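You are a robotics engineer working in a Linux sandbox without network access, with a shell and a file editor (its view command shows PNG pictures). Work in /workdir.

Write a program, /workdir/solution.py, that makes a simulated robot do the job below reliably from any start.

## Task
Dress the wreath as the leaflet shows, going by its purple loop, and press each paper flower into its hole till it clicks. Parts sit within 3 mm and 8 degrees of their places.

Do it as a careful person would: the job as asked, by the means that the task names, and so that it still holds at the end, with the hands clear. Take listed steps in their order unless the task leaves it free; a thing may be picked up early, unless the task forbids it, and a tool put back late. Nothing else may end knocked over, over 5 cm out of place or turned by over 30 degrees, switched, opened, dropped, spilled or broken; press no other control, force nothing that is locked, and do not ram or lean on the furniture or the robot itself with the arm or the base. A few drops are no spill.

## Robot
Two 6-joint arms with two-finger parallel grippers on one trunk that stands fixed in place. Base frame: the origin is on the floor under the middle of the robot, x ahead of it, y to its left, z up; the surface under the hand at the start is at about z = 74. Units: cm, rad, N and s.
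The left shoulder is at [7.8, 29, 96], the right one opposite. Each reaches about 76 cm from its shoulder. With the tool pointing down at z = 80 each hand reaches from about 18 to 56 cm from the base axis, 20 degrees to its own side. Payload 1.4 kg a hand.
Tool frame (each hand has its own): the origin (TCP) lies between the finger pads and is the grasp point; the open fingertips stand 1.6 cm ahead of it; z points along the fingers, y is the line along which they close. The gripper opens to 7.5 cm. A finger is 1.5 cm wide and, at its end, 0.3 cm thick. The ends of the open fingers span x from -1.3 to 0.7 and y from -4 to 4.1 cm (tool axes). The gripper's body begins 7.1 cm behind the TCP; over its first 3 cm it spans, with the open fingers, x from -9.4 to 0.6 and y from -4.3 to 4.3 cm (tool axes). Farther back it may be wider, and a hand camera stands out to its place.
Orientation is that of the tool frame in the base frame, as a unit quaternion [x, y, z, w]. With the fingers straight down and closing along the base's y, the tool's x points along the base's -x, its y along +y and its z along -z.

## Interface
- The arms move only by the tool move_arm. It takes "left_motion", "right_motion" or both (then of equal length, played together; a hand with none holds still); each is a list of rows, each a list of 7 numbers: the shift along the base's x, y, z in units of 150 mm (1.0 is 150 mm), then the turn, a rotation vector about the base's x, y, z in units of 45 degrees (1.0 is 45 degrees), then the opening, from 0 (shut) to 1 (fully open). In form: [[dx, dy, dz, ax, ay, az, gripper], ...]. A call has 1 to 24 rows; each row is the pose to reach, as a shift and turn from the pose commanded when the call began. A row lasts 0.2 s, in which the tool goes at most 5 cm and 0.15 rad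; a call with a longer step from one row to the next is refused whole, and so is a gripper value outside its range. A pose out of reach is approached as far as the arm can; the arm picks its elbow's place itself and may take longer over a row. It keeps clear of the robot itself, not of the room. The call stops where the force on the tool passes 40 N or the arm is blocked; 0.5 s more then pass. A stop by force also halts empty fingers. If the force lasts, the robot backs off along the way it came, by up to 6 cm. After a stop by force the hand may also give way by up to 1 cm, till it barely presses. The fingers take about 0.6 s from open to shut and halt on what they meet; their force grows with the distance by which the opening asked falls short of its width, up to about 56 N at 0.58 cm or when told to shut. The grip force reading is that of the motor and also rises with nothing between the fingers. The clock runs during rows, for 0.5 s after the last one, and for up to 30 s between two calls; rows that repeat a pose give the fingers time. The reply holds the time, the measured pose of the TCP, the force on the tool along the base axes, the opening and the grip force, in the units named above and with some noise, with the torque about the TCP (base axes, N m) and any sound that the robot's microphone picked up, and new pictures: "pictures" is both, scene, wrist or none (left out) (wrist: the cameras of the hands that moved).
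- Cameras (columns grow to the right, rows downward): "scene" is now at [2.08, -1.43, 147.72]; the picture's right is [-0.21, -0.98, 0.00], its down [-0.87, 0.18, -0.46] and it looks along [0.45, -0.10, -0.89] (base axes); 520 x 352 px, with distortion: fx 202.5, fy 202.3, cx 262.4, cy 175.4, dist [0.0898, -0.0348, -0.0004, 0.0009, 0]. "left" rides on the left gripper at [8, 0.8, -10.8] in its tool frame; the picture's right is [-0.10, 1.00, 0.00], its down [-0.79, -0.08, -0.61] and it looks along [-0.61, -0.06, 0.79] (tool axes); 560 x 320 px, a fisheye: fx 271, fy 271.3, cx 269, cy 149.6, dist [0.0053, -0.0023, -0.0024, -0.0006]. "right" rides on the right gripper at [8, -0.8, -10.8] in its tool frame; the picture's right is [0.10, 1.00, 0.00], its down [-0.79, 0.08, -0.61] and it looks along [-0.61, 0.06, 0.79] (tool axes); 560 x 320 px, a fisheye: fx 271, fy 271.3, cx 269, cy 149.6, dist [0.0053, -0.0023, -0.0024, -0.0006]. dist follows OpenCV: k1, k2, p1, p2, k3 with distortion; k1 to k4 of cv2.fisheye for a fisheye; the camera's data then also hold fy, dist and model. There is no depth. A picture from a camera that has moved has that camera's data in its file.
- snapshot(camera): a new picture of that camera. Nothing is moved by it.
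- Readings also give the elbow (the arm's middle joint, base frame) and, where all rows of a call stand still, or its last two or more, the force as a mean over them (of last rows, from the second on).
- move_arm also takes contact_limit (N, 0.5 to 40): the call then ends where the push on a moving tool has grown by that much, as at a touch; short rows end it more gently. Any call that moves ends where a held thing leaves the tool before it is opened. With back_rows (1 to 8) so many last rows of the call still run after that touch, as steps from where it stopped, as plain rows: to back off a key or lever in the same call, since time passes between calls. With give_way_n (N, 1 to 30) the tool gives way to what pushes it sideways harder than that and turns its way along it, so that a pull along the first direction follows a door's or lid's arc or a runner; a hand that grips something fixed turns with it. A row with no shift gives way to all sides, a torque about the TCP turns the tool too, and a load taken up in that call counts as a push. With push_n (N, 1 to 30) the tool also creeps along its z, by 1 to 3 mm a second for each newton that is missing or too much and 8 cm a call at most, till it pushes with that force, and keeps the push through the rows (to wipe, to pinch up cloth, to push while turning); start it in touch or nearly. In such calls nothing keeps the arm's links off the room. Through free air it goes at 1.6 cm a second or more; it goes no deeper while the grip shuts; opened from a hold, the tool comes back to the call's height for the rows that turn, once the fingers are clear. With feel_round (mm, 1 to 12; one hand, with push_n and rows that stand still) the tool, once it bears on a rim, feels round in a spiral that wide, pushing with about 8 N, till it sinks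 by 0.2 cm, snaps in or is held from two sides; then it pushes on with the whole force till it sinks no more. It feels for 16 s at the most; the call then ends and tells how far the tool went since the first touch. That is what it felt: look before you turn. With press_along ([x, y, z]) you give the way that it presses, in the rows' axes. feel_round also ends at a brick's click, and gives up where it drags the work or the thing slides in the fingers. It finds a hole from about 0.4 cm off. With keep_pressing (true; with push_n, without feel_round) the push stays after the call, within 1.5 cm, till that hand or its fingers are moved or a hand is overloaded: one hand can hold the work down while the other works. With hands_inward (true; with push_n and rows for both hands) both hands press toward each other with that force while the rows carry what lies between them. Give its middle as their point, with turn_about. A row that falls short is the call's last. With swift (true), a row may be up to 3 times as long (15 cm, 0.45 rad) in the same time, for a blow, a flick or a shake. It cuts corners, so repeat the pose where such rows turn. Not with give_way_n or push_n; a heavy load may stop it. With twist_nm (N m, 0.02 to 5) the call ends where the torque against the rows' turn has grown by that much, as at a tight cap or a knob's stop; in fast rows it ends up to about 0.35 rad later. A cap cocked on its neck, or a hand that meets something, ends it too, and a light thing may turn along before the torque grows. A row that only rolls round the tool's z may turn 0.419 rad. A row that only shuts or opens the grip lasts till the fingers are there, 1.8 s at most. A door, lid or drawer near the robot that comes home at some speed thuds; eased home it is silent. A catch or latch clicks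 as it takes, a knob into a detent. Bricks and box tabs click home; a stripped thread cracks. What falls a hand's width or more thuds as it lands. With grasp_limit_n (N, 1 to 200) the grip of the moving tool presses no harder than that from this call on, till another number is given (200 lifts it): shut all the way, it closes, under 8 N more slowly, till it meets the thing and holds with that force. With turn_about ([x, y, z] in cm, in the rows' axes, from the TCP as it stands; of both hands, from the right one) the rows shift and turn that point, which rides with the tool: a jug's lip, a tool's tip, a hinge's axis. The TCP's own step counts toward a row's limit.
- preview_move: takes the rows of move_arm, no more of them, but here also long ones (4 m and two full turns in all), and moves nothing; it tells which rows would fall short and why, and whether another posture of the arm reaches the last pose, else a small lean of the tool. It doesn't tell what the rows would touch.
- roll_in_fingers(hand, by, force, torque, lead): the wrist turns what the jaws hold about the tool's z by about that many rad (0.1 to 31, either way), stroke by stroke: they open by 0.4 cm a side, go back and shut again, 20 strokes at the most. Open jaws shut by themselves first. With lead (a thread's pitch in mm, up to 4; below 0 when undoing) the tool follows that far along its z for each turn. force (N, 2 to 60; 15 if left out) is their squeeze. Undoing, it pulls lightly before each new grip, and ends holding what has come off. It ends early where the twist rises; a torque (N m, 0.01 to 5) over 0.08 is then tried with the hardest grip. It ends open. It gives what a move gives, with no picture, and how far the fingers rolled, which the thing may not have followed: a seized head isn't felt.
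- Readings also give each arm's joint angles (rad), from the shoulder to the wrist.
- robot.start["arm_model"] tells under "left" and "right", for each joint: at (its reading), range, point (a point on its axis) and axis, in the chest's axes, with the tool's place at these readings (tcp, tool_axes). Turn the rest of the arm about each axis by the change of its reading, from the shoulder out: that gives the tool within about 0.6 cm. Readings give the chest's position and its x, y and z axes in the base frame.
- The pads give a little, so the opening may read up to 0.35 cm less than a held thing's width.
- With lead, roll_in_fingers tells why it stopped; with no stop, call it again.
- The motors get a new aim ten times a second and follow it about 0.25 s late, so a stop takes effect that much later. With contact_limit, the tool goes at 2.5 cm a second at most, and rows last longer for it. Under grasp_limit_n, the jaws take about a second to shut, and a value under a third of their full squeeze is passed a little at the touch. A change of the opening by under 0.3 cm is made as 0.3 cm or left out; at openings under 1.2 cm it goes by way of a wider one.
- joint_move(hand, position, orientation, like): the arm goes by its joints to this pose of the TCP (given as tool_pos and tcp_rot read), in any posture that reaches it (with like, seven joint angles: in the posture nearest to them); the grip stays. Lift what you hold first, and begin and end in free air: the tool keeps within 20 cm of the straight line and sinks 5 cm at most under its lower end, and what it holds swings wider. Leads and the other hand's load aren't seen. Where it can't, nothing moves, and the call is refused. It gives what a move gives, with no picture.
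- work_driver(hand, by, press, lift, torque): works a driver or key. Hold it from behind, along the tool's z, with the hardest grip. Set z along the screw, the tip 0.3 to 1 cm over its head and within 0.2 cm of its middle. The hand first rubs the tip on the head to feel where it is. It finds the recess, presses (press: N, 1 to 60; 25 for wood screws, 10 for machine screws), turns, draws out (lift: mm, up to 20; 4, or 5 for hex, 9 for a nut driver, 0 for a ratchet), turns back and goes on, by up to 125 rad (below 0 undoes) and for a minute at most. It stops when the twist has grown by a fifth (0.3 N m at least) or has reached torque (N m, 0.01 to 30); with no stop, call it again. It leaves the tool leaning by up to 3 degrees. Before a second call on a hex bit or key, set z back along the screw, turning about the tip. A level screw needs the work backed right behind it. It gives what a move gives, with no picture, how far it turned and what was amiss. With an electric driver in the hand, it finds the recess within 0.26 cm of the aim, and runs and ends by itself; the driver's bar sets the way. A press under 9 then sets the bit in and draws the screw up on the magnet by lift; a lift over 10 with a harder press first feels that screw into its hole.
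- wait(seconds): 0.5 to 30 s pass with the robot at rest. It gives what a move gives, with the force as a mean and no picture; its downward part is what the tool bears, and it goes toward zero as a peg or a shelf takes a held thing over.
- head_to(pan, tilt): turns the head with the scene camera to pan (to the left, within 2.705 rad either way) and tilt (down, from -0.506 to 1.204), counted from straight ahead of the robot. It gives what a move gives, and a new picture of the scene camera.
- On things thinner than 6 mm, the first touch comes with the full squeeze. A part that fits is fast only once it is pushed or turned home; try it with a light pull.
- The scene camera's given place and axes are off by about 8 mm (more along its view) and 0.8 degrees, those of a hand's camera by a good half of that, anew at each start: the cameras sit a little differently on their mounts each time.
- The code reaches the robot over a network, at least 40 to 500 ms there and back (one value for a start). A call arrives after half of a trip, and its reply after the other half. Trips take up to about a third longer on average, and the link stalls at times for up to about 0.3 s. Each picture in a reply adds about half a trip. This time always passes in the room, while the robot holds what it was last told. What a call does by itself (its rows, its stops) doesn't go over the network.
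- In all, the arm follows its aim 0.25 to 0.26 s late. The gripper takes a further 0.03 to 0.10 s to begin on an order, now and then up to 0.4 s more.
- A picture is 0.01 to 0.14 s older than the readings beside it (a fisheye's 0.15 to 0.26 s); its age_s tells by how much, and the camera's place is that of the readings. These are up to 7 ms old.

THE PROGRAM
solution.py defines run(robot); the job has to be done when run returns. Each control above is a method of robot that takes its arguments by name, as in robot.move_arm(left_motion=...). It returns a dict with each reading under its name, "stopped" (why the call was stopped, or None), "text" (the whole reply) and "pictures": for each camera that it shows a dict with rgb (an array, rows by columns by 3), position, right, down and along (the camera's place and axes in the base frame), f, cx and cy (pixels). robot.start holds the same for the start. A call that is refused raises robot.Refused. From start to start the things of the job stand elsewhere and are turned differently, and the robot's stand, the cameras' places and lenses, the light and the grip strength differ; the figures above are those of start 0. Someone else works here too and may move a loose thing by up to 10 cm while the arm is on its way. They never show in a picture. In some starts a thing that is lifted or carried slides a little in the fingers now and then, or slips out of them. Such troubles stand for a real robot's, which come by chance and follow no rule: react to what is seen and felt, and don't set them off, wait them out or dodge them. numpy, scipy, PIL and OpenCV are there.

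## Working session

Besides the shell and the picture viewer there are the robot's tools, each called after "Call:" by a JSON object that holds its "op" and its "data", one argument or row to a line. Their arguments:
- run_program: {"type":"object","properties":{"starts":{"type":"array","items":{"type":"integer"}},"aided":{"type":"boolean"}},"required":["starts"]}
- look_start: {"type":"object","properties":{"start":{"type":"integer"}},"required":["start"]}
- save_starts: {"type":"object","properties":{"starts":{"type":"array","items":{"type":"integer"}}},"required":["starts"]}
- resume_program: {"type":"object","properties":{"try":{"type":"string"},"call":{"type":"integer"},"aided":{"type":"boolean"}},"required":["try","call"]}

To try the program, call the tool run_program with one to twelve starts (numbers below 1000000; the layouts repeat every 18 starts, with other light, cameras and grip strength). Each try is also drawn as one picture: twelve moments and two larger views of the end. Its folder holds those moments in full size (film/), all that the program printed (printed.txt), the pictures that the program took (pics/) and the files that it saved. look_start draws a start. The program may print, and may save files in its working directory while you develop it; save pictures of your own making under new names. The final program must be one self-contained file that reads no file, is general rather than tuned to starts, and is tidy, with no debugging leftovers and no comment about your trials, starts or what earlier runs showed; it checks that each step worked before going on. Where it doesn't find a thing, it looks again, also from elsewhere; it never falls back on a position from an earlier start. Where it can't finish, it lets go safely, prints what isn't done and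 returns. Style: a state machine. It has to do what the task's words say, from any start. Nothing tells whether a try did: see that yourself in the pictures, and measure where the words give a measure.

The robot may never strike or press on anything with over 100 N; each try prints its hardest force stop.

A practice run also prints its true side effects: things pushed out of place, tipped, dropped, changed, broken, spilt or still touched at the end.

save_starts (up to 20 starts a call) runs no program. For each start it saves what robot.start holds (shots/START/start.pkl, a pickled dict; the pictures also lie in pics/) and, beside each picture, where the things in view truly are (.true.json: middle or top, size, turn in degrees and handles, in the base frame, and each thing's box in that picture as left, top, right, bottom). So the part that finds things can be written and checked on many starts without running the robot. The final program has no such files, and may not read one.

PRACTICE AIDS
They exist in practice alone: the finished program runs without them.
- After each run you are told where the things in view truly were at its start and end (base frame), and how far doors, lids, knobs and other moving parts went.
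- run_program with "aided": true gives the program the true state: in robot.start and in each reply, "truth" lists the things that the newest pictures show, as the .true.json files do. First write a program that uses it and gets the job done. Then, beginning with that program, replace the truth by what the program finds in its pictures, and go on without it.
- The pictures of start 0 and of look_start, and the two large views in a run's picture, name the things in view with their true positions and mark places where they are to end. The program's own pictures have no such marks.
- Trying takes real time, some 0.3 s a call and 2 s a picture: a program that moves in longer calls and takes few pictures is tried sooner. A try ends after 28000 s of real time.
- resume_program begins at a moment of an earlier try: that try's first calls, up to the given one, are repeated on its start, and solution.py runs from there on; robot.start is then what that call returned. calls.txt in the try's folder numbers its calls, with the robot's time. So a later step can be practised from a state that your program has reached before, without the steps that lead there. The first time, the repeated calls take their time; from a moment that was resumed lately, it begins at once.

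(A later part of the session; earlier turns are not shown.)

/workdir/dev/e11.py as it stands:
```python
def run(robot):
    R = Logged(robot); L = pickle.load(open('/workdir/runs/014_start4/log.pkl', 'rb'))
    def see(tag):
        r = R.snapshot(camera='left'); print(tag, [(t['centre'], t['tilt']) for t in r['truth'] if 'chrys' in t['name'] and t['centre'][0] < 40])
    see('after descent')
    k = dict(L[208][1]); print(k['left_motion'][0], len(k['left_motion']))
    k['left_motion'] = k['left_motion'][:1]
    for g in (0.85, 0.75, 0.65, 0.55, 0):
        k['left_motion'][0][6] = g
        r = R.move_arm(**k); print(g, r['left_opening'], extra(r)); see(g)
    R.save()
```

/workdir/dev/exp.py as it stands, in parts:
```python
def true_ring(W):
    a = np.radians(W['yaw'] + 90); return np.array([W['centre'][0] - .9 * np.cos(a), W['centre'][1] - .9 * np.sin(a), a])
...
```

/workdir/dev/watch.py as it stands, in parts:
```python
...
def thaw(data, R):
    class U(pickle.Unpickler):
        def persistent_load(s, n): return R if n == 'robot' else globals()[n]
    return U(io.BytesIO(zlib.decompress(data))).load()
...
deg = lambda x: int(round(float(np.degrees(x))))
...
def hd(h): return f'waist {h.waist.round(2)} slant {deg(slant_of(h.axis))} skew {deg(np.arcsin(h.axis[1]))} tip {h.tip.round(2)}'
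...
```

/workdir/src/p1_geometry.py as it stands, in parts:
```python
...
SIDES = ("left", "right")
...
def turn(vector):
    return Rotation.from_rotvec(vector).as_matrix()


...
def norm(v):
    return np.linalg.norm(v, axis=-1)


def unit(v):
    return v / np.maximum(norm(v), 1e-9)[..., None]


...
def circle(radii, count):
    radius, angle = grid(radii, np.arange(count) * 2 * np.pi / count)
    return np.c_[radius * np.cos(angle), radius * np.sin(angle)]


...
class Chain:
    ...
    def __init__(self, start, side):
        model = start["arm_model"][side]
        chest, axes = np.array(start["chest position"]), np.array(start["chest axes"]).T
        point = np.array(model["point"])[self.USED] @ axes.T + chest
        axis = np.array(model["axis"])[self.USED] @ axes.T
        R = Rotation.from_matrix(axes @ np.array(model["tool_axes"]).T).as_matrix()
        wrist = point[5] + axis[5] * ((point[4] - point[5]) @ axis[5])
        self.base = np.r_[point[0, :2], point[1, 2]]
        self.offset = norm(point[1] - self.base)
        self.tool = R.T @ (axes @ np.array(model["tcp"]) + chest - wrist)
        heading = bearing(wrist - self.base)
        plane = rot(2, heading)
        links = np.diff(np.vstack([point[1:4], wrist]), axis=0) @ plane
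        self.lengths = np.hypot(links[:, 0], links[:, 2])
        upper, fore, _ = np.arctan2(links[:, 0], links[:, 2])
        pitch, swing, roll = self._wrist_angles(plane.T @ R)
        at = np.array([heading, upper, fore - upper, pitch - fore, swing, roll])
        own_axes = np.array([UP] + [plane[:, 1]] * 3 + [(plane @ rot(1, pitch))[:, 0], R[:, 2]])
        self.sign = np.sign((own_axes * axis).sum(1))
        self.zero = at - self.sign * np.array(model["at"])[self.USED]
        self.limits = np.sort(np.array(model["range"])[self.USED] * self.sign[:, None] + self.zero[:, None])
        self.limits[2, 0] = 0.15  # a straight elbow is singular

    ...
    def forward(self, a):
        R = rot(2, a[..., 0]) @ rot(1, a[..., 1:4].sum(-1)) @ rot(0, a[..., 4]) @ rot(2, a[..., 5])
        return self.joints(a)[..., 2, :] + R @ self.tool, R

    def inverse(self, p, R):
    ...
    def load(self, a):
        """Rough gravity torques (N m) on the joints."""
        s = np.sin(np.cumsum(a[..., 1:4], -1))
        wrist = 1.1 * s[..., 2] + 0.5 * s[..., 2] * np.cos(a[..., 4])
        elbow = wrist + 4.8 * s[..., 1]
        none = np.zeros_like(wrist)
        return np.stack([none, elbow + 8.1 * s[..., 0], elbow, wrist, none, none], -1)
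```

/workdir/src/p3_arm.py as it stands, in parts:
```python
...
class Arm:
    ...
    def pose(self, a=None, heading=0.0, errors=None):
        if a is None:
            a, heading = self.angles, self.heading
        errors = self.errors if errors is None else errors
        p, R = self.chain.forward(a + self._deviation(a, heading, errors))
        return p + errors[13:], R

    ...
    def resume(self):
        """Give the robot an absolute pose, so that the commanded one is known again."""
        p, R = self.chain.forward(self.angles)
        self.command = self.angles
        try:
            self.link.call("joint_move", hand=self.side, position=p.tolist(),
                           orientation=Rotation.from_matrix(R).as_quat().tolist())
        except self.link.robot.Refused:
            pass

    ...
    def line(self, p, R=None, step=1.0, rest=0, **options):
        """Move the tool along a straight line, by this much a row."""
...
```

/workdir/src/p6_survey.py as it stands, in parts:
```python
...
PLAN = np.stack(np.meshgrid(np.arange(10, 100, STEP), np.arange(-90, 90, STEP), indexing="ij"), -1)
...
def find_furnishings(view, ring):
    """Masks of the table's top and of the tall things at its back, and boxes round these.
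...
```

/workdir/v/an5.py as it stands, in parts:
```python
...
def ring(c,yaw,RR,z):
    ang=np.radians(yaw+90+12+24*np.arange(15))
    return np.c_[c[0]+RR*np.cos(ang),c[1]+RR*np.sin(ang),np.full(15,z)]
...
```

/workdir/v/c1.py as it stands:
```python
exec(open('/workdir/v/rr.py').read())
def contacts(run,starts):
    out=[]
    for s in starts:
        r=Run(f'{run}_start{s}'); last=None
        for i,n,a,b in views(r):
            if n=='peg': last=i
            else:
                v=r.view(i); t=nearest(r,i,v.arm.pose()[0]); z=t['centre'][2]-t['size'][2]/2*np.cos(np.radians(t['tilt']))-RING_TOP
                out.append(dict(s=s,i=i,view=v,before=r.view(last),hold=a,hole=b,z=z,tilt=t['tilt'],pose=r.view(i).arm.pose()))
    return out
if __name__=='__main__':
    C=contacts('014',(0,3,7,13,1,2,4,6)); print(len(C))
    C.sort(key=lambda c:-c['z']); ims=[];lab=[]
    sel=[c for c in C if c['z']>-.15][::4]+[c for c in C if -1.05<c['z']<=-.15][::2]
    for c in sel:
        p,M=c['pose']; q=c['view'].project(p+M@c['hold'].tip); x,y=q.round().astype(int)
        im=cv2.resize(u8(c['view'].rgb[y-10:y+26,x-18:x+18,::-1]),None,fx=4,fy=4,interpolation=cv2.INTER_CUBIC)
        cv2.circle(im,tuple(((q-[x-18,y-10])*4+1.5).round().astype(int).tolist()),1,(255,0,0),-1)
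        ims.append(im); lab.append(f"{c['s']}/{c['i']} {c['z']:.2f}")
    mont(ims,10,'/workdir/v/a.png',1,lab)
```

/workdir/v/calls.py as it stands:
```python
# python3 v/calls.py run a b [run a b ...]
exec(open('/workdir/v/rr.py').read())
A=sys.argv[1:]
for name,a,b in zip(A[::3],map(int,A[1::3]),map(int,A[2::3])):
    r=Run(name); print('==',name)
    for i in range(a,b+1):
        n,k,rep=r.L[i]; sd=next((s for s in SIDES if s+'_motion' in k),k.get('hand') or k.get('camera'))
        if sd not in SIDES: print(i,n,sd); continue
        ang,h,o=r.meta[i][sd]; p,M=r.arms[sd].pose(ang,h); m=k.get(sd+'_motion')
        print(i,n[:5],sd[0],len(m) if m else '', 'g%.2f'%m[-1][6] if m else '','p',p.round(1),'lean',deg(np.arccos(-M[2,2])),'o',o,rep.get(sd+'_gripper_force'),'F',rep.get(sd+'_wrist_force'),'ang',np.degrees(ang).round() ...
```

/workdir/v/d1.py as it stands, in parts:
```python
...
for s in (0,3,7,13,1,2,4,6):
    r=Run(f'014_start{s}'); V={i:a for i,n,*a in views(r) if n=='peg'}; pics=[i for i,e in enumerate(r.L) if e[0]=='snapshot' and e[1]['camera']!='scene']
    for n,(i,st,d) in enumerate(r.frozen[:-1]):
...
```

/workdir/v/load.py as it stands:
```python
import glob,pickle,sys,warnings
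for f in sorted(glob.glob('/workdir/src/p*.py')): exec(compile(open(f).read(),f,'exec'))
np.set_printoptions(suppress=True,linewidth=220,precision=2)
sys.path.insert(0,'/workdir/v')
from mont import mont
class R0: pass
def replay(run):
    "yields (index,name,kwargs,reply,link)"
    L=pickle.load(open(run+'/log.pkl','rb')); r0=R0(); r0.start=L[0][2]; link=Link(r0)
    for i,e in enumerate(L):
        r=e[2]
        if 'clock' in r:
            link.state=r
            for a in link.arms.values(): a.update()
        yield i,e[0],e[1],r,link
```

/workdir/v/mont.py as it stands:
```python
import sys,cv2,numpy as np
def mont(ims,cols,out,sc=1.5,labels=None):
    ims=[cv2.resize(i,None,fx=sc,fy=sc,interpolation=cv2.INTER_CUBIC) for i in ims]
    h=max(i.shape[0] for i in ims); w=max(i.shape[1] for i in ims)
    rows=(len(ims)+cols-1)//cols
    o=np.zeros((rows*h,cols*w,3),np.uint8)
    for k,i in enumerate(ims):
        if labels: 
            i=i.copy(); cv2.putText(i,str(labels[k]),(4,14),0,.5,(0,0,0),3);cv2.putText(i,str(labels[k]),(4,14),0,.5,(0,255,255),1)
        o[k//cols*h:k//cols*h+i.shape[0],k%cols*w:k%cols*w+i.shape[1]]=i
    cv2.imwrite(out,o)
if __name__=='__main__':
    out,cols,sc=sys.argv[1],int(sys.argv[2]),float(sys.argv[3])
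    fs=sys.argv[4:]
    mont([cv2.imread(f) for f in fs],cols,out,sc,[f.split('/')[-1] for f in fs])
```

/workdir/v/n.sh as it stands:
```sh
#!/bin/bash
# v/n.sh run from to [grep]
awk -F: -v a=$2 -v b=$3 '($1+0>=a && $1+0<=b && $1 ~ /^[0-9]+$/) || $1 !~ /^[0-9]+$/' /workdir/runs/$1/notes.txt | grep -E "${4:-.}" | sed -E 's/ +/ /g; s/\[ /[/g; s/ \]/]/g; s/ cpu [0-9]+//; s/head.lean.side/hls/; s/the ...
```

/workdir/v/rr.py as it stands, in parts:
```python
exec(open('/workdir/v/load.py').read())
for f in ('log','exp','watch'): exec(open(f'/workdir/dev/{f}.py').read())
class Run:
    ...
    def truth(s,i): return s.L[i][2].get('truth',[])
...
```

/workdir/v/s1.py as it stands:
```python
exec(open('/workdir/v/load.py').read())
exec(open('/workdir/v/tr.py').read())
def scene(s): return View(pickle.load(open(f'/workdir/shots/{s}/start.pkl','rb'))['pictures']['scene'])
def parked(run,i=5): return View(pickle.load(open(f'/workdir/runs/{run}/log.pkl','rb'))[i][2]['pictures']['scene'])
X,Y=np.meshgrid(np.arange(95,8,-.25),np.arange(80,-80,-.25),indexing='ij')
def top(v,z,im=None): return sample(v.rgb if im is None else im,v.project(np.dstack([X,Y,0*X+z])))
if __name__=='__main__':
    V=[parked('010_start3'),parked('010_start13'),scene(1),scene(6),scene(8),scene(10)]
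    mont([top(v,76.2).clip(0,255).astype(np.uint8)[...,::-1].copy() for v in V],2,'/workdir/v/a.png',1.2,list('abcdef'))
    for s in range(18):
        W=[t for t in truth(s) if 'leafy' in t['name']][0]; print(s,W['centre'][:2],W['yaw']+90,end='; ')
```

```bash
cd /workdir && cat > v/g1.py <<'E'
exec(open('/workdir/v/load.py').read())
def commands(run):
    "yield i,side,arm,angles before,angles after,rows(joint),reply"
    cmd=None
    for i,n,k,r,link in replay('/workdir/runs/'+run):
        if cmd is None: cmd={s:link.arms[s].chain.forward(link.arms[s].angles) for s in SIDES}; prev={s:link.arms[s].angles for s in SIDES}
        if n=='joint_move': cmd[k['hand']]=np.array(k['position']),Rotation.from_quat(k['orientation']).as_matrix()
        for s in SIDES:
            a=link.arms[s]
            if s+'_motion' in k:
                m=np.array(k[s+'_motion']); P=cmd[s][0]+15*m[:,:3]; Q=turn(m[:,3:6]*np.pi/4)@cmd[s][1]
                rows=a.chain.inverse(P,Q); cmd[s]=P[-1],Q[-1]
                yield i,s,a,prev[s],a.angles,rows,r
            prev[s]=a.angles
def plot(pts,xr,yr,lines=(),size=(380,260),title=''):
    im=np.full((size[1],size[0],3),255,np.uint8); P=lambda x,y:(int((x-xr[0])/(xr[1]-xr[0])*size[0]),int((yr[1]-y)/(yr[1]-yr[0])*size[1]))
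    for x in np.linspace(*xr,9): cv2.line(im,P(x,yr[0]),P(x,yr[1]),(225,)*3)
    for y in np.linspace(*yr,13): cv2.line(im,P(xr[0],y),P(xr[1],y),(225,)*3)
    for l in lines: cv2.polylines(im,[np.array([P(*q) for q in l])],False,(0,0,0))
    for x,y,c in pts: cv2.circle(im,P(x,y),2,c,-1)
    cv2.putText(im,title,(4,12),0,.4,(0,0,0)); return im
if __name__=='__main__':
    runs=[f'014_start{s}' for s in (0,1,2,3,4,6,7,13)]; ims=[]
    for n,run in enumerate(runs):
        D={s:[] for s in SIDES}
        for i,s,a,b,e,rows,r in commands(run):
            if r['stopped'] or len(rows)<4 or np.abs(rows[-1]-rows[-3]).max()>1e-6: continue
            d=np.diff(rows[:,1]); d=d[np.abs(d)>2e-4]
            if not len(d) or abs(e[1]-b[1])<.01 or np.sign(d[-1])!=np.sign(e[1]-b[1]): continue
            D[s].append((a.chain.load(e)[1],1000*(rows[-1,1]-e[1]),(0,0,255) if d[-1]>0 else (255,0,0)))
        for s in SIDES:
            l=np.linspace(0,16,9); ims.append(plot(D[s],(0,16),(-60,60),[np.c_[l,1000*((0.005+0.0022*l)*w-(0.0007*l-.003))] for w in (1,-1)],title=run+s))
    cv2.imwrite('/workdir/v/a.png',np.vstack([np.hstack(ims[i:i+4]) for i in range(0,16,4)]))
E
python3 v/g1.py
```

```text
(no output)
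```

View /workdir/v/a.png

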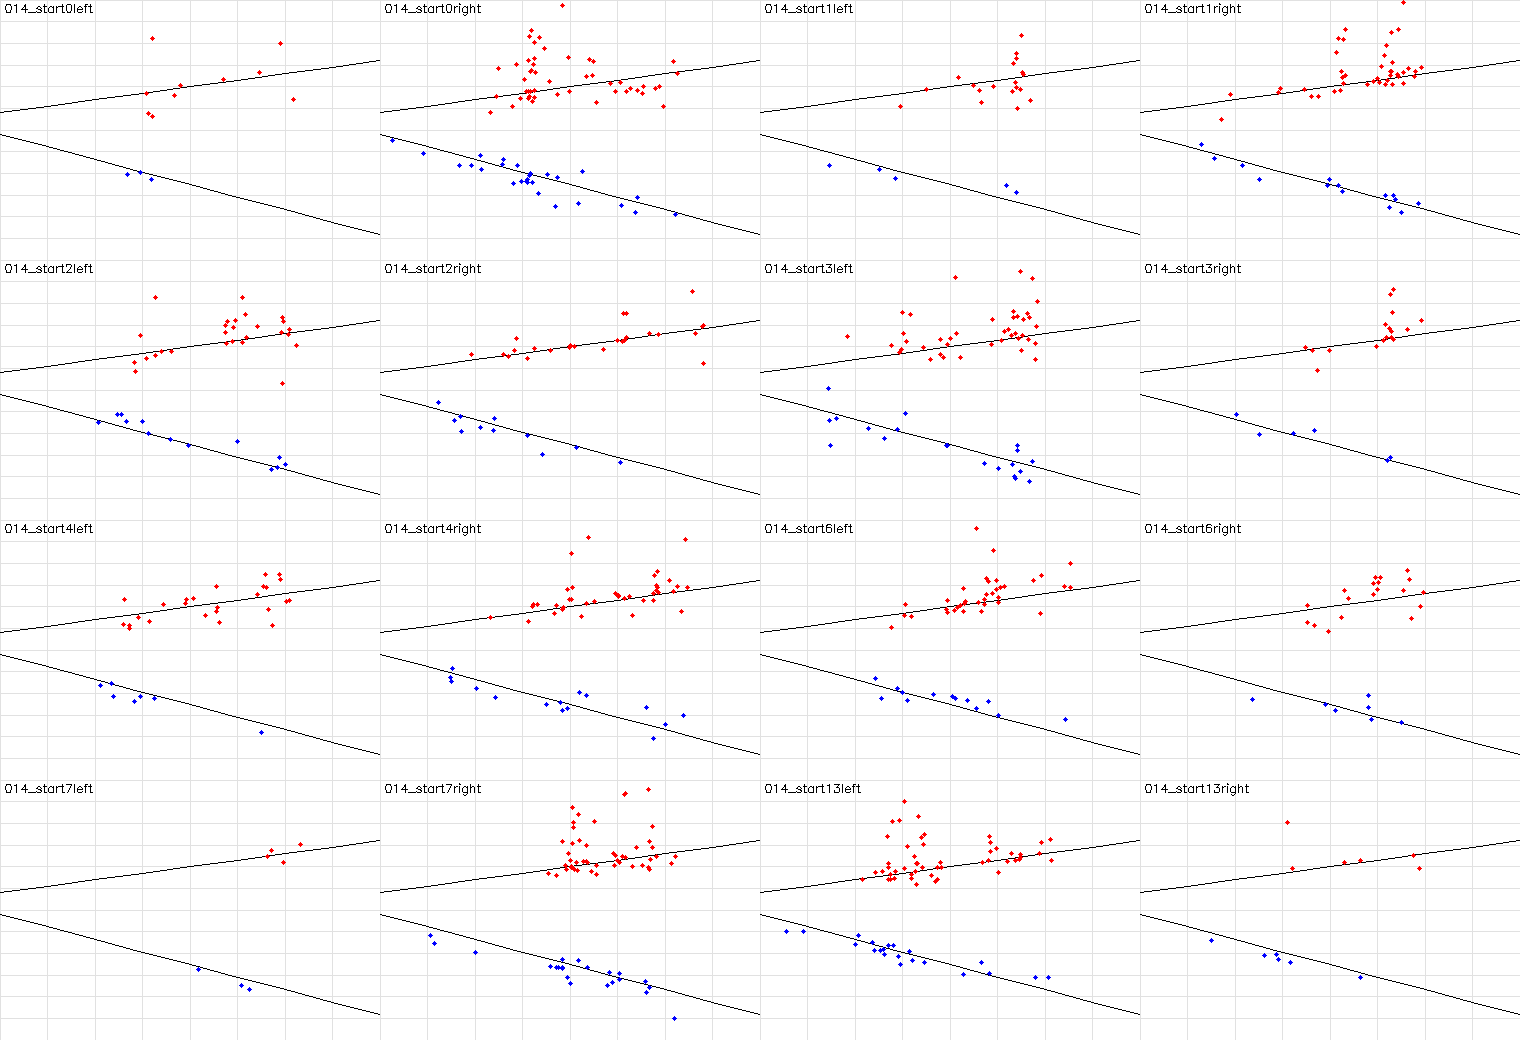

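```bash
cd /workdir && ls runs | tail -12; cat runs/015*/notes.txt | cut -c1-220 | head -40; cat dev/e11.py; W=200 v/n.sh 014_start4 198 230; cat v/tr.py
```

```text
013_start13
013_start3
013_start7
014_start0
014_start1
014_start13
014_start2
014_start3
014_start4
014_start6
014_start7
015_start4

def run(robot):
    R = Logged(robot); L = pickle.load(open('/workdir/runs/014_start4/log.pkl', 'rb'))
    def see(tag):
        r = R.snapshot(camera='left'); print(tag, [(t['centre'], t['tilt']) for t in r['truth'] if 'chrys' in t['name'] and t['centre'][0] < 40])
    see('after descent')
    k = dict(L[208][1]); print(k['left_motion'][0], len(k['left_motion']))
    k['left_motion'] = k['left_motion'][:1]
    for g in (0.85, 0.75, 0.65, 0.55, 0):
        k['left_motion'][0][6] = g
        r = R.move_arm(**k); print(g, r['left_opening'], extra(r)); see(g)
    R.save()
 [89.7 37.3 1.49 13.83 7.36 84.]
 [89.56 -50.82 1. 3.87 6.82 84.]]
198: seated 3 missing 0 ring [43.54 -5.05 1.62] boards []
198: ghost yellow [71.5 -34.5 76.8] ? tries 0
198: INSPECT clock 424.8 left yellow [30.8 20.5 76.8] ? tries 0 hole 7
202: fit t 2 [30.23 20.39 77.2] slip [0.05 -0.05 -0.01] like 0.97
202: locate True 2 yellow [30.3 20.4 77.2] t0 az-180 tries 0.25 centre [30.3 20.4 76.2] truth chrys [30.2, 20.6, 76.2] t0
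202: PLAN clock 435.0 left yellow [30.3 20.4 77.2] t0 az-180 tries 0.25 hole 7
202: grasp left cost 0.54 hls [-89, 32, 0] [7.5 0.03 0.57] slant 32 skew 0 gap 1.87 2
202: grasp right cost 0.54 hls [99, 32, 0] [7.13 0.02 0.63] slant 32 skew 0 gap 1.71 2
202: TAKE clock 435.0 left yellow [30.3 20.4 77.2] t0 az-180 tries 0.25 hole 7
205: fit t 5 [30.21 20.47 77.2] slip [-0.03 0.01 -0.01] like 0.98
205: locate True 3 yellow [30.2 20.4 77.2] t0 az180 tries 0.25 centre [30.2 20.4 76.2] truth chrys [30.2, 20.6, 76.2] t0
205: grasp left cost 0.53 hls [-103, 32, 0] [7.5 0. 0.6] slant 32 skew 0 gap 1.91 2
208: !! move_arm ['heard: thud']
210: SURVEY clock 459.4 left yellow [30.2 20.4 77.2] ? tries 1.25 hole 7
213: seated 3 missing 0 ring [43.52 -5.04 1.62] boards []
213: ghost yellow [71.5 -34.5 76.8] ? tries 0
213: ghost yellow [30.2 20.4 77.2] ? tries 1.25
213: INSPECT clock 465.7 left yellow [30.2 20.4 77.2] ? tries 1.25 hole 7
215: locate False 1 yellow [30.2 20.4 77.2] ? tries 1.5 centre [30.2 20.4 77.2] truth rose [43.3, 24.7, 77.1] t0
215: SURVEY clock 470.7 left yellow [30.2 20.4 77.2] ? tries 1.5 hole 7
217: seated 3 missing 1 ring [43.56 -5.03 1.62] boards []
217: ghost yellow [71.5 -34.5 76.8] ? tries 0
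217: SWEEP clock 474.8 left yellow [30.2 20.4 77.2] ? tries 1.5 hole 7
import json,pickle,numpy as np
def truth(s):
    T={}
    for c in ['scene','left','right']:
        for t in json.load(open(f'/workdir/shots/{s}/pics/000_{c}.true.json'))['things']:
            T[(t['name'],tuple(t['centre']))]=t
    return list(T.values())
```

```bash
cd /workdir && cat runs/015_start4/printed.txt | head -20; python3 v/calls.py 014_start4 203 210; ls runs/015_start4/pics | tail; cat > v/t1.py <<'E'
exec(open('/workdir/v/s1.py').read().split("if __name__")[0])
exec(open('/workdir/dev/exp.py').read())
for s in range(18):
    v=scene(s); T=truth(s); ring=true_ring([t for t in T if 'leafy' in t['name']][0])
    table,tall,boxes=find_furnishings(v,ring); front=PLAN[table>0][:,0].min()
    F=[t for t in T if 'head' in t['name']]
    print(s,'ring',ring[:2].round(),'front',front,len(F),' '.join(f"{t['name'][0]}({t['centre'][0]:.0f},{t['centre'][1]:.0f},{t['centre'][2]:.0f})t{t['tilt']}" for t in F if t['centre'][0]<front+9 or (t['tilt']<20 and t['centre'][2]-t['size'][2]/2<74.3)))
E
python3 v/t1.py
```

```text
after descent [([30.2, 20.6, 76.2], 0)]
[0.0, 0.0, 0.0, 0.0, 0.0, 0.0, 0.0] 7
0.85 6.3 []
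0.85 [([30.2, 20.6, 76.2], 0)]
0.75 5.68 []
0.75 [([30.2, 20.6, 76.2], 0)]
0.65 4.92 []
0.65 [([29.4, 20.9, 75.7], 41)]
0.55 4.36 []
0.55 [([29.9, 21.2, 75.5], 51)]
0 2.84 []
0 [([30.3, 21.7, 75.6], 56)]
== 014_start4
203 move_ l 14 g1.00 p [24.5 22.7 84.8] lean 11 o 7.46 0.1 F [4.2, -2.3, 0.3] ang [-17  11 113  65   5   2] 
204 move_ l 14 g1.00 p [30.2 22.5 83.6] lean 32 o 7.46 0.0 F [5.4, -1.2, -0.4] ang [ -5   1 124  49  32  82] 
205 snaps l   p [30.2 22.5 83.6] lean 32 o 7.46 None F None ang [ -5   1 124  49  32  82] 
206 move_ l 7 g1.00 p [30.8 22.4 83.8] lean 32 o 7.46 0.1 F [-6.6, 0.6, 0.1] ang [ -5   8 117  59  32  98] 
207 move_ l 10 g1.00 p [29.9 20.9 77.6] lean 32 o 7.46 0.1 F [0.9, 1.2, 3.4] ang [ -9  17 125  40  32  94] 
208 move_ l 7 g0.00 p [29.9 20.8 77.5] lean 32 o 0.0 0.1 F [-2.2, 1.2, 3.2] ang [ -9  17 125  40  32  94] 
209 move_ l 3 g0.15 p [29.8 20.8 77.5] lean 32 o 1.09 0.1 F [1.8, 1.3, 2.0] ang [ -9  17 125  40  32  94] 
210 move_ l 8 g0.15 p [29.9 20.9 84.6] lean 32 o 1.09 0.1 F [-1.1, -0.9, -4.2] ang [ -9   5 118  59  32  94] 
249_left.json
249_left.png
251_left.json
251_left.png
253_left.json
253_left.png
255_left.json
255_left.png
257_left.json
257_left.png
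0 ring [ 38. -12.] front 18.25 15 p(56,21,76)t0 c(62,-38,76)t0 h(30,28,77)t0 r(24,-55,75)t63 p(49,-33,76)t0 c(20,8,76)t0 h(52,-47,77)t0 r(19,-43,75)t63 c(56,12,76)t0 p(32,-56,76)t0 r(22,22,76)t102 c(43,8,76)t0
1 ring [40. -2.] front 19.5 15 p(23,42,76)t0 c(21,-23,76)t0 h(40,44,77)t0 p(62,-36,76)t0 c(46,20,76)t0 r(24,20,75)t63 h(45,-41,77)t0 r(25,-37,75)t63 c(63,37,76)t0 p(59,-26,76)t0 c(56,39,76)t0
2 ring [44. -3.] front 20.0 15 c(73,-38,76)t0 h(62,19,77)t0 p(24,-32,76)t0 c(34,41,76)t0 r(25,22,75)t63 h(29,-44,77)t0 c(66,25,76)t0 p(49,-44,76)t0 c(53,42,76)t0
3 ring [43.  7.] front 20.25 15 p(26,29,76)t0 r(27,-34,75)t63 c(51,-32,76)t0 h(40,53,77)t0 r(24,-21,76)t180 c(61,28,76)t0 p(62,-18,76)t0 r(26,40,75)t63
4 ring [44. -5.] front 24.0 15 p(72,23,76)t0 c(68,-37,76)t0 r(31,-42,75)t63 p(29,-29,76)t0 c(30,21,76)t0 h(61,-37,77)t0 c(54,36,76)t0 p(50,-52,76)t0 c(44,34,76)t0
5 ring [43. -3.] front 21.25 15 p(36,18,76)t0 c(46,-46,76)t0 r(27,-28,76)t101 p(28,-42,76)t0 c(61,23,76)t0 h(62,-32,77)t0 c(34,40,76)t0 p(58,-45,76)t0 c(24,23,76)t0
6 ring [51.  2.] front 25.25 15 p(30,22,76)t0 r(28,-25,75)t63 c(72,-39,76)t0 h(67,35,77)t0 r(30,-13,75)t63 p(59,-46,76)t0 c(63,26,76)t0 h(43,-48,77)t0 c(30,16,76)t0 p(65,-20,76)t0 r(29,30,75)t63
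7 ring [ 47. -18.] front 24.75 15 p(36,26,76)t0 h(67,13,77)t0 p(70,-47,76)t0 c(62,3,76)t0 r(29,2,75)t63 h(40,-64,77)t0 r(31,-46,75)t64 c(44,21,76)t0 p(69,-55,76)t0 r(30,15,75)t63 c(52,26,76)t0
8 ring [48.  5.] front 24.75 15 p(29,29,76)t0 r(30,-27,75)t63 c(49,-16,76)t0 h(52,45,77)t0 r(34,-37,76)t180 p(44,-40,76)t0 h(65,-17,77)t0 c(75,22,76)t0 p(33,-16,76)t0 c(31,47,76)t0
9 ring [ 48. -13.] front 26.0 15 p(30,20,76)t0 r(32,-34,75)t63 c(46,-54,76)t0 h(72,18,77)t0 r(30,-43,75)t63 p(54,-54,76)t0 c(43,9,76)t0 p(36,-54,76)t0 r(34,32,75)t63 c(64,30,76)t0
10 ring [47. -4.] front 24.5 15 p(32,27,76)t0 c(41,-25,76)t0 h(72,30,77)t0 p(59,-40,76)t0 c(48,17,76)t0 h(68,-24,77)t0 r(31,-25,75)t63 c(54,37,76)t0 p(65,-32,76)t0 r(31,43,75)t63 c(39,37,76)t0
11 ring [48.  7.] front 25.0 15 p(41,29,76)t0 c(57,-38,76)t0 p(34,-37,76)t0 c(70,39,76)t0 r(29,27,75)t63 h(54,-30,77)t0 c(56,45,76)t0 p(72,-26,76)t0 c(67,30,76)t0
12 ring [43.  2.] front 19.0 15 p(62,42,76)t0 c(48,-18,76)t0 h(68,23,77)t0 p(26,-39,76)t0 c(54,24,76)t0 h(25,-18,77)t0 c(23,40,76)t0 p(36,-40,76)t0 c(45,22,76)t0
13 ring [39.  7.] front 17.5 15 p(45,45,76)t0 c(20,-18,76)t0 r(18,-10,75)t63 p(30,-33,76)t0 c(25,19,76)t114 p(55,-16,76)t0 r(22,45,75)t63 c(63,42,76)t0
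14 ring [41. -4.] front 19.5 15 p(22,22,76)t0 c(20,-22,76)t0 h(50,36,77)t0 r(20,-36,76)t180 r(28,15,76)t180 p(23,-46,76)t0 c(61,26,76)t0 h(58,-27,77)t0 c(43,37,76)t0 p(31,-42,76)t0 c(47,17,76)t0
15 ring [48. -8.] front 25.75 15 p(30,29,76)t0 c(46,-27,76)t0 h(67,24,77)t0 p(48,-50,76)t0 r(32,11,75)t63 h(64,-50,77)t0 c(39,32,76)t0 p(29,-39,76)t0
16 ring [48. -8.] front 19.0 15 p(29,17,76)t0 c(33,-52,76)t0 p(52,-29,76)t0 c(47,31,76)t0 h(65,-52,77)t0 c(62,33,76)t0 p(67,-31,76)t0 c(70,14,76)t0
17 ring [ 43. -13.] front 20.0 15 p(39,32,76)t0 c(48,-53,76)t0 r(26,-32,75)t63 p(36,-34,76)t0 c(24,11,76)t0 h(25,-42,77)t0 c(49,9,76)t0 p(36,-56,76)t0 c(34,6,76)t0
```

```bash
cd /workdir && python3 v/sum.py 014_start0,014_start1,014_start2,014_start3,014_start4,014_start6,014_start7,014_start13 | grep -E "^==|P21" | cut -c1-330; W=210 v/n.sh 014_start0 147 196 'hold|press|contact|!!|grasp r'; W=210 v/n.sh 014_start1 44 117 'hold|press|contact|!!'
```

```text
== 014_start0  boards0
147 I r yellow t0/t0@20,9 Tr2.92 C(43,6)(43,6) TH0 --0.0 +-0.5 P21:-1.1t1 P26:-1.1t1 P31:-1.1t2 +-1.1 !snap P21:-1.4t1 boards0
194 I r blue t0/t0@52,-47 Tr0.34 C(33,-3)(35,-5) TH4 +-0.7 !snap P21:-1.4t3 boards0
262 I r red t63/t64@32,-39 Tr0.78 C(31,4)(33,1) TH3 --0.05 --0.05 --0.35 --0.05 +-0.65 !snap P21:-1.45t2 boards0
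== 014_start1  boards0
44 I r yellow t0/t0@21,-23 Tl1.17 C(34,14)(36,13) TH8 --0.3 --0.2 --0.3 --0.0 +-0.7 P21:-1.3t6 P26:-1.3t5 P31:-1.3t5 +-1.3 P21:-1.3t2 P26:-1.3t2 P31:-1.3t2 +-1.3 P21:-1.4t3 !snap P26:-1.4t3 boards0
117 I l white t63/t63@38,18 Tl1.77 C(41,-9)(41,-11) TH6 --0.05 --0.25 --0.25 --0.05 +-0.75 !snap P21:-1.45t2 boards0
== 014_start2  boards0
70 I r pink t0/t0@24,-32 Tr0.64 C(34,-2)(35,-4) TH1 -0.0 --0.3 +-0.9 !snap P21:-1.4t1 boards0
144 I l white t0/t0@38,22 Tl0.22 C(39,-2)(45,-1) TH12 --0.05 --0.25 --0.15 --0.15 --0.25 +-0.85 !snap P21:-1.45t0 boards0
199 I l blue t0/t0@62,19 Tl0.98 C(39,-3)(38,-2) TH13 +-0.2 !snap P21:-1.4t1 boards0
233 I r yellow t0/t0@72,-38 Tr14.65 C(47,-16)(46,-15) TH5 +-0.6 !snap P21:-1.4t3 boards0
== 014_start3  boards0
43 I l pink t0/t0@25,29 Tl0.42 C(34,-12)(37,-10) TH10 --0.3 --0.1 +-0.8 P21:-1.3t1 !body P26:-1.3t0 !body !snap P31:-1.4t0 boards0
107 I l red t63/t63@26,41 Tl2.68 C(32,5)(29,2) TH14 --0.05 --0.15 --0.25 --0.25 +-0.85 !snap P21:-1.45t2 boards0
161 I r white t63/t63@27,-35 Tr0.45 C(32,-1)(32,0) TH2 --0.25 --0.65 --0.05 --0.65 --0.05 --0.35 +-0.95 !snap P21:-1.45t0 boards0
== 014_start4  boards0
61 I r red t63/t64@41,-36 Tr0.27 C(32,3)(35,-1) TH3 --0.05 +-0.55 !snap P21:-1.45t0 boards0 ghost yellow [ 71.5 -34.5 76.8] ? tries 0
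95 I l white t63/t63@36,33 Tl0.87 C(39,3)(39,2) TH2 +-0.05 !snap P21:-1.45t1 boards0 ghost yellow [ 71.5 -34.5 76.8] ? tries 0
153 I r pink t0/t0@30,-29 Tr0.33 C(28,3)(32,-3) TH7 --0.3 -0.0 +-0.6 !snap P21:-1.4t2 boards0 ghost yellow [ 71.5 -34.5 76.8] ? tries 0
== 014_start6  boards0
61 I l red t63/t61@43,29 Tl0.44 C(33,-6)(31,-4) TH14 +0.25 P21:-0.65t48 P26:-0.65t48 !blocked P31:-0.65t48 +-0.65 P21:-1.15t65 P26:-1.15t65 !blocked P31:-1.15t65 +-1.15 P21:-1.15t65 !blocked P26:-1.15t65 !blocked P31:-1.05t66 +-1.05 boards0
141 I l red t63/t64@42,41 Tl1.11 C(28,2)(26,-1) TH9 --0.25 +-0.75 !snap P21:-1.45t3 boards0
170 I l yellow t0/t0@30,15 Tl0.56 C(33,4)(33,3) TH11 --0.0 --0.4 --0.0 +-0.6 !snap P21:-1.4t2 boards0
226 I r red t63/t63@30,-12 Tr0.64 C(32,1)(33,-1) TH3 --0.05 --0.25 +-0.75 !snap P21:-1.45t1 boards0
273 I r white t63/t63@29,-24 Tr1.03 C(34,6)(35,8) TH2 --0.05 +-0.05 P21:-0.15t21 P26:-0.45t40 !blocked P31:-0.45t40 +-0.45 P21:-1.15t64 P26:-1.15t64 P31:-1.15t64 boards0
== 014_start7  boards0
195 I r red t63/t64@49,-43 Tr0.37 C(34,3)(35,2) TH3 --0.05 --0.35 +-0.95 !snap P21:-1.45t2 boards0
== 014_start13  boards0
81 I l red t63/t63@21,46 Tl0.72 C(31,-3)(32,-6) TH14 --0.05 +-0.65 !snap P21:-1.45t2 boards0
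116 I l yellow t0/t0@38,35 Tl0.63 C(33,-2)(36,-1) TH11 --0.0 --0.4 --0.0 --0.3 +-1.0 P21:-1.3t3 P26:-1.3t3 P31:-1.3t3 +-1.3 P21:-1.3t0 P26:-1.3t0 P31:-1.3t0 +-1.3 P21:-1.3t0 P26:-1.3t0 P31:-1.3t0 +-1.3 boards0
152: grasp right cost 2.92 hls [164, 40, 5] [6.91 0.13 0.7] slant 40 skew 5 gap 1.48 2
154: grasp right cost 3.59 hls [163, 42, 5] [5.98 0.09 0.81] slant 42 skew 5 gap 1.07 1
159: hold waist [-0.33 0. 1.03] slant 41 skew 5 tip [1.74 -0.29 3.39] -> waist [-0.58 0.04 0.84] slant 43 skew 6 tip [1.56 -0.27 3.14] o 3.64 tilt 1 [19.8 9.2 83.6] truth chrys [20.2, 8.6, 83.3] t0
161: hold waist [-0.58 0.04 0.84] slant 43 skew 6 tip [1.56 -0.27 3.14] -> waist [-0.67 0. 0.85] slant 43 skew 6 tip [1.47 -0.34 3.14] o 3.64 tilt 1 [48.7 -14.4 83.5] truth chrys [48.4, -14.6, 83.7] t2
170: contact out spot [-0.74 -0.02] believed [-0.07 0.04 -0.32] true z -0.0] t2
176: contact IN spot [-1.33 0.02] believed [-0.06 0.04 -0.59] true z -0.5] t1
179: pressed 21.0 lever [-10.1 -4.9 0.5] o 3.7 true z -1.1] t1
181: pressed 26.0 lever [-10.1 -4.8 0.5] o 3.7 true z -1.1] t1
183: pressed 31.0 lever [-10.1 -4.7 0.4] o 3.7 true z -1.1] t2
185: contact IN spot [-2.69 0.05] believed [-0.07 -0.22 -1.11] true z -1.1] t2
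188: !! move_arm ['heard: snap']
189: pressed 21.0 lever [-10.2 -4.7 0.4] o 3.66 true z -1.4] t1
56: hold waist [-0.14 -0. 0.73] slant 32 skew 11 tip [1.48 -0.62 3.35] -> waist [-0.35 0. 0.69] slant 34 skew 14 tip [1.36 -0.74 3.22] o 3.52 tilt 3 [20.9 -23.1 83.2] truth chrys [20.9, -23.0, 83.2] t11
58: hold waist [-0.35 0. 0.69] slant 34 skew 14 tip [1.36 -0.74 3.22] -> waist [-0.42 0.01 0.7] slant 36 skew 13 tip [1.38 -0.69 3.2] o 3.52 tilt 2 [50.4 -7.4 83.5] truth chrys [50.3, -7.2, 83.6] t9
64: contact out spot [-0.61 -0.04] believed [0.03 -0.07 -0.43] true z -0.3] t3
74: contact out spot [-0.19 -0.02] believed [0.01 0.01 -0.06] true z -0.2] t3
76: contact out spot [-0.34 -0.03] believed [-0.06 0.02 -0.19] true z -0.3] t3
82: contact out spot [0.39 -0.08] believed [0.05 -0.07 0.18] true z -0.0] t5
87: contact IN spot [-1. 0.01] believed [-0.2 -0.03 -0.63] true z -0.7] t6
90: pressed 21.0 lever [-7.9 -5.1 1.6] o 3.6 true z -1.3] t6
92: pressed 26.0 lever [-7.8 -5.1 1.6] o 3.6 true z -1.3] t5
94: pressed 31.0 lever [-7.9 -5.1 1.6] o 3.6 true z -1.3] t5
96: contact IN spot [-1.99 0.] believed [-0.17 -0.02 -1.22] true z -1.3] t5
100: pressed 21.0 lever [-8. -5.2 1.6] o 3.62 true z -1.3] t2
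102: pressed 26.0 lever [-8. -5.2 1.6] o 3.6 true z -1.3] t2
104: pressed 31.0 lever [-8. -5.2 1.6] o 3.6 true z -1.3] t2
106: contact IN spot [-1.94 -0.01] believed [-0. 0.06 -1.13] true z -1.3] t2
110: pressed 21.0 lever [-8. -5.2 1.6] o 3.6 true z -1.4] t3
111: !! move_arm ['heard: snap']
112: pressed 26.0 lever [-8. -5.2 1.6] o 3.6 true z -1.4] t3
```

```bash
cd /workdir && cat > v/g2.py <<'E'
exec(open('/workdir/v/rr.py').read())
E=[]
for s in (0,1,2,3,4,6,7,13):
    r=Run(f'014_start{s}')
    for (i,n,d),(i2,n2,d2) in zip(r.frozen,r.frozen[1:]):
        if n!='take': continue
        c=[k for k in range(i,i2) if r.L[k][1].get('grasp_limit_n')]
        if not c: continue
        j0=thaw(d,None); j=thaw(d2,None); sd=j.arm.side; a,h,o=r.meta[c[0]-1][sd]; p,M=j.arm.pose(a,h); f=j.flower
        q=(f.waist-p)@M; t=deg(np.arccos(j0.flower.axis[2])); rad=abs(M[:,1]@unit((p-j.arm.chain.base)*[1,1,0]))
        print(s,c[0],f.colour,'t',t,'waist in tool',q,'radial %.2f'%rad,'reach %.0f'%norm((p-j.arm.chain.base)[:2]),n2,'o',r.meta[c[0]][sd][2], hd(j.hold)[22:42] if j.hold else ''); E.append(q)
print(np.mean(E,0),np.std(E,0))
E
python3 v/g2.py
```

```text
0 79 red t 63 waist in tool [ 0.16 -0.18  1.39] radial 0.94 reach 30 carry o 3.5 39] slant 32 skew -4
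0 157 yellow t 0 waist in tool [-0.33  0.12  1.03] radial 0.99 reach 42 carry o 3.64 03] slant 41 skew 5 
0 204 blue t 0 waist in tool [-0.04  0.14  0.62] radial 0.88 reach 49 carry o 4.35 62] slant 32 skew 0 
0 254 red t 101 waist in tool [ 0.1  -0.1   0.96] radial 0.99 reach 55 carry o 3.6 96] slant -116 skew 
0 271 red t 63 waist in tool [ 0.16 -0.37  0.51] radial 0.99 reach 27 carry o 3.5 51] slant 32 skew 0 
1 54 yellow t 0 waist in tool [-0.14 -0.16  0.73] radial 0.93 reach 16 carry o 3.52 73] slant 32 skew 11
1 126 white t 63 waist in tool [ 0.14 -0.08  0.57] radial 0.58 reach 35 carry o 3.52 57] slant 40 skew -5
1 184 pink t 0 waist in tool [-0.06  0.04  0.72] radial 0.79 reach 53 carry o 4.56 72] slant 32 skew 0 
1 267 pink t 56 waist in tool [-0.28 -0.19  1.05] radial 0.55 reach 46 carry o 4.56 05] slant 82 skew 1 
2 79 pink t 0 waist in tool [-0.04  0.17  0.59] radial 1.00 reach 18 carry o 4.59 59] slant 35 skew -3
2 135 red t 63 waist in tool [-0.19  0.16  0.91] radial 0.49 reach 20 carry o 3.44 91] slant -72 skew -
2 153 white t 0 waist in tool [-0.07  0.02  0.57] radial 0.14 reach 33 carry o 3.5 57] slant 38 skew -1
2 208 blue t 0 waist in tool [0.21 0.09 0.77] radial 0.61 reach 57 carry o 4.34  slant 38 skew 0 tip
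2 243 yellow t 0 waist in tool [0.07 0.09 1.46] radial 0.85 reach 66 carry o 3.58  slant 49 skew -24 t
3 53 pink t 0 waist in tool [-0.2   0.36  0.7 ] radial 1.00 reach 19 carry o 4.55  slant 31 skew 0 tip
3 116 red t 63 waist in tool [-0.31 -0.2   1.04] radial 0.25 reach 23 carry o 3.55 04] slant 32 skew 4 
3 170 white t 63 waist in tool [0.12 0.22 0.64] radial 0.94 reach 22 carry o 3.55  slant 32 skew 0 tip
3 246 yellow t 180 waist in tool [-0.3  -0.05  1.07] radial 1.00 reach 43 carry o 3.63 07] slant -132 skew 
3 276 yellow t 180 waist in tool [-0.17  0.05  1.05] radial 1.00 reach 46 carry o 3.66 05] slant -133 skew 
4 53 red t 63 waist in tool [-0.01 -0.07  0.61] radial 0.36 reach 27 carry o 3.6 61] slant -68 skew 0
4 70 red t 63 waist in tool [ 0.19 -0.12  0.57] radial 1.00 reach 35 carry o 3.5 57] slant 32 skew -1
4 105 white t 63 waist in tool [0.14 0.15 0.59] radial 0.91 reach 30 carry o 3.6  slant 38 skew 2 tip
4 145 blue t 56 waist in tool [ 0.5  -0.61  0.94] radial 0.55 reach 58 carry o 4.36 94] slant 94 skew -2
4 163 pink t 0 waist in tool [-0.18 -0.1   0.61] radial 0.98 reach 23 carry o 4.62 61] slant 32 skew 0 
4 208 yellow t 0 waist in tool [-0.05  0.33  0.59] radial 0.99 reach 26 survey o 0.0 
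6 53 red t 63 waist in tool [-0.17 -0.18  0.68] radial 0.01 reach 22 carry o 3.6 68] slant -72 skew 4
6 70 red t 63 waist in tool [0.18 0.01 0.62] radial 0.99 reach 36 carry o 3.58  slant 32 skew 0 tip
6 133 red t 63 waist in tool [-0.13 -0.09  0.66] radial 0.10 reach 38 carry o 3.54 66] slant -69 skew 0
6 150 red t 63 waist in tool [ 0.13 -0.05  0.78] radial 0.86 reach 38 carry o 3.52 78] slant 26 skew 0 
6 179 yellow t 0 waist in tool [-0.12  0.04  0.57] radial 0.91 reach 28 carry o 3.69 57] slant 32 skew 0 
6 235 red t 63 waist in tool [-0.38 -0.15  0.73] radial 0.39 reach 30 carry o 3.6 73] slant 32 skew 0 
6 282 white t 63 waist in tool [-0.45  0.04  0.66] radial 0.04 reach 24 carry o 3.55 66] slant 31 skew -1
7 54 red t 63 waist in tool [-0.06  0.21  0.99] radial 0.83 reach 41 carry o 3.6 99] slant 38 skew 7 
7 134 yellow t 180 waist in tool [-0.13 -0.12  1.21] radial 0.99 reach 35 carry o 3.67 21] slant -133 skew 
7 187 red t 63 waist in tool [0.03 0.23 0.96] radial 0.10 reach 48 carry o 3.46  slant 84 skew 21 ti
7 204 red t 63 waist in tool [0.04 0.01 0.63] radial 0.95 reach 45 carry o 3.48  slant 32 skew 1 tip
7 240 red t 101 waist in tool [ 0.21 -0.02  0.8 ] radial 0.88 reach 52 carry o 3.58 8 ] slant 101 skew -
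13 73 yellow t 114 waist in tool [-0.23  0.49  0.7 ] radial 1.00 reach 21 carry o 3.42 7 ] slant -78 skew 1
13 90 red t 63 waist in tool [ 0.04 -0.2   0.68] radial 0.84 reach 22 carry o 3.53 68] slant 32 skew 0 
13 125 yellow t 0 waist in tool [-0.15  0.12  0.6 ] radial 0.88 reach 32 carry o 3.61 6 ] slant 32 skew 0 
13 213 pink t 56 waist in tool [0.09 0.22 0.68] radial 0.79 reach 48 survey o 2.88 
13 226 pink t 56 waist in tool [ 0.19 -0.04  0.83] radial 0.95 reach 45 carry o 4.54 83] slant 32 skew -4
13 301 white t 101 waist in tool [ 0.09 -0.32  1.41] radial 0.99 reach 30 survey o 1.93 
[-0.03 -0.    0.8 ] [0.19 0.2  0.24]
```

```bash
cd /workdir && python3 v/c2.py
```

```text
 6/117 z 0.34 s-1.42  0.21 A 1.02 B 1.27 g 0.14  |   0/130 z-0.31 s-0.51 -0.00 A 0.99 B 5.59 g-0.08
 6/ 84 z 0.25 s-0.63 -0.03 A 0.88 B 0.99 g-0.07  |   0/295 z-0.34 s-0.61  0.01 A 0.84 B 6.52 g-0.08
 6/105 z 0.21 s-1.12  0.19 A 1.01 B 3.14 g 0.14  |   3/213 z-0.34 s-0.37 -0.01 A 0.83 B11.08 g-0.27
 6/ 94 z 0.13 s-1.14  0.30 A 0.97 B-1.00 g 0.13  |   7/ 79 z-0.35 s-0.64  0.07 A 0.90 B 3.92 g 0.00
 6/306 z 0.10 s-2.80 -0.15 A-1.00 B-1.00 g 0.25  |   7/220 z-0.35 s-0.50  0.07 A 0.82 B 6.36 g-0.09
 2/ 93 z 0.01 s-0.51  0.11 A 0.19 B 0.99 g-0.11  |  13/145 z-0.40 s-0.69 -0.00 A 0.85 B 1.91 g-0.07
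 1/193 z 0.00 s-0.45 -0.02 A 0.70 B 3.10 g-0.09  |   6/202 z-0.40 s-0.62 -0.04 A 0.99 B 2.74 g-0.07
 1/195 z 0.00 s-0.37 -0.03 A 0.93 B 3.99 g-0.08  |   0/102 z-0.45 s-0.65  0.01 A 0.94 B 5.74 g-0.04
13/137 z 0.00 s-0.77 -0.07 A 0.57 B 0.95 g-0.08  |   1/245 z-0.45 s-0.68  0.00 A 0.97 B 4.28 g-0.05
 6/195 z 0.00 s-0.56 -0.02 A 0.51 B 1.04 g-0.08  |  13/283 z-0.47 s-0.84 -0.03 A 0.90 B 2.04 g-0.02
13/238 z 0.00 s-0.44  0.03 A 0.76 B 1.51 g-0.10  |  13/266 z-0.49 s-0.87  0.02 A 0.84 B 1.89 g 0.01
 0/170 z 0.00 s-0.74 -0.02 A 0.19 B 0.91 g-0.02  |  13/240 z-0.50 s-0.74  0.07 A 0.89 B 1.91 g-0.05
 0/281 z-0.04 s-0.36 -0.03 A 0.47 B 2.25 g-0.12  |   0/176 z-0.50 s-1.33  0.02 A 0.62 B 3.74 g 0.13
 3/124 z-0.04 s-0.59 -0.03 A 0.51 B 1.17 g-0.05  |   4/ 87 z-0.55 s-0.96  0.01 A 0.73 B 3.19 g 0.08
 7/213 z-0.05 s-0.64  0.02 A 0.19 B 0.90 g-0.07  |   1/221 z-0.57 s-0.72 -0.00 A 0.93 B 4.65 g-0.03
 1/138 z-0.05 s-0.48  0.07 A 0.71 B 2.43 g-0.09  |   4/190 z-0.59 s-0.82 -0.00 A 0.83 B 2.50 g 0.02
 2/166 z-0.05 s-0.92 -0.03 A 0.36 B 0.97 g-0.06  |   2/260 z-0.59 s-1.65 -0.01 A 0.74 B 7.65 g 0.26
13/100 z-0.05 s-0.52  0.03 A 0.63 B 0.99 g-0.10  |   6/218 z-0.59 s-0.85  0.02 A 0.88 B 2.00 g 0.02
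 6/294 z-0.05 s-0.37 -0.23 A 0.70 B 1.48 g-0.07  |   0/317 z-0.62 s-1.28  0.02 A 0.93 B 6.54 g 0.12
 0/ 93 z-0.05 s-0.75  0.02 A 0.21 B 0.91 g-0.07  |   7/110 z-0.63 s-1.17  0.03 A 0.80 B 3.49 g 0.09
 7/ 69 z-0.05 s-0.64  0.07 A 0.28 B 1.00 g-0.09  |   3/197 z-0.64 s-0.87  0.00 A 0.87 B 8.59 g-0.00
 4/ 81 z-0.05 s-0.64 -0.02 A 0.34 B 1.00 g-0.06  |  13/108 z-0.65 s-0.96 -0.04 A 0.87 B 1.45 g 0.08
 4/116 z-0.05 s-0.61 -0.18 A 0.99 B 0.98 g-0.08  |   3/180 z-0.65 s-0.94 -0.05 A 0.75 B 9.32 g 0.06
 6/254 z-0.05 s-0.89  0.05 A 0.30 B 0.95 g-0.03  |   1/ 87 z-0.69 s-1.00  0.01 A 0.93 B 5.86 g 0.08
 2/221 z-0.20 s-0.70  0.53 A 0.88 B-1.00 g-0.08  |   1/204 z-0.69 s-0.87 -0.02 A 0.95 B 5.41 g 0.03
 3/151 z-0.24 s-0.37 -0.04 A 0.90 B 2.55 g-0.08  |   0/219 z-0.69 s-1.25  0.04 A 0.69 B 6.02 g 0.13
 2/189 z-0.24 s-0.42  0.08 A 0.92 B 3.56 g-0.12  |   0/115 z-0.73 s-0.87  0.01 A 0.94 B 4.98 g 0.03
 1/140 z-0.25 s-0.63  0.08 A 0.95 B 3.20 g-0.04  |   1/167 z-0.74 s-1.25 -0.03 A 0.92 B 2.76 g 0.12
 6/160 z-0.25 s-0.49  0.02 A 0.85 B 1.28 g-0.09  |   6/162 z-0.75 s-0.99  0.03 A 0.89 B 2.00 g 0.11
 3/178 z-0.25 s-0.44 -0.09 A 0.81 B 9.37 g-0.17  |   6/265 z-0.75 s-1.15  0.00 A 0.89 B 4.17 g 0.13
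 1/148 z-0.25 s-0.71 -0.02 A 0.92 B 3.11 g-0.05  |   3/ 81 z-0.78 s-1.48  0.02 A 0.83 B 2.48 g 0.11
 2/172 z-0.25 s-0.57  0.01 A 0.95 B 3.12 g-0.07  |  13/245 z-0.79 s-1.08  0.01 A 0.90 B 1.84 g 0.11
 6/263 z-0.25 s-0.50  0.02 A 0.98 B 4.67 g-0.11  |   3/153 z-0.84 s-1.06  0.03 A 0.93 B 2.60 g 0.12
 3/ 64 z-0.29 s-0.58 -0.06 A 0.82 B 2.60 g-0.05  |   2/191 z-0.84 s-1.24  0.03 A 0.97 B 3.13 g 0.12
13/163 z-0.30 s-0.46  0.03 A 0.91 B 2.40 g-0.11  |   2/106 z-0.90 s-1.27  0.02 A 0.91 B 8.56 g 0.11
 1/ 64 z-0.30 s-0.61 -0.04 A 0.82 B 5.58 g-0.07  |   7/ 93 z-0.93 s-1.19  0.01 A 0.83 B 3.92 g 0.10
 1/ 76 z-0.30 s-0.34 -0.03 A 0.95 B 6.21 g-0.15  |   3/215 z-0.94 s-1.14 -0.01 A 0.73 B12.67 g 0.12
 2/104 z-0.30 s-0.32  0.02 A 0.90 B 8.24 g-0.18  |   7/222 z-0.95 s-1.26  0.06 A 0.84 B 8.42 g 0.14
 4/172 z-0.30 s-0.52  0.04 A 0.87 B 2.85 g-0.10  |  13/165 z-0.99 s-1.49  0.06 A 0.76 B 1.53 g 0.12
```

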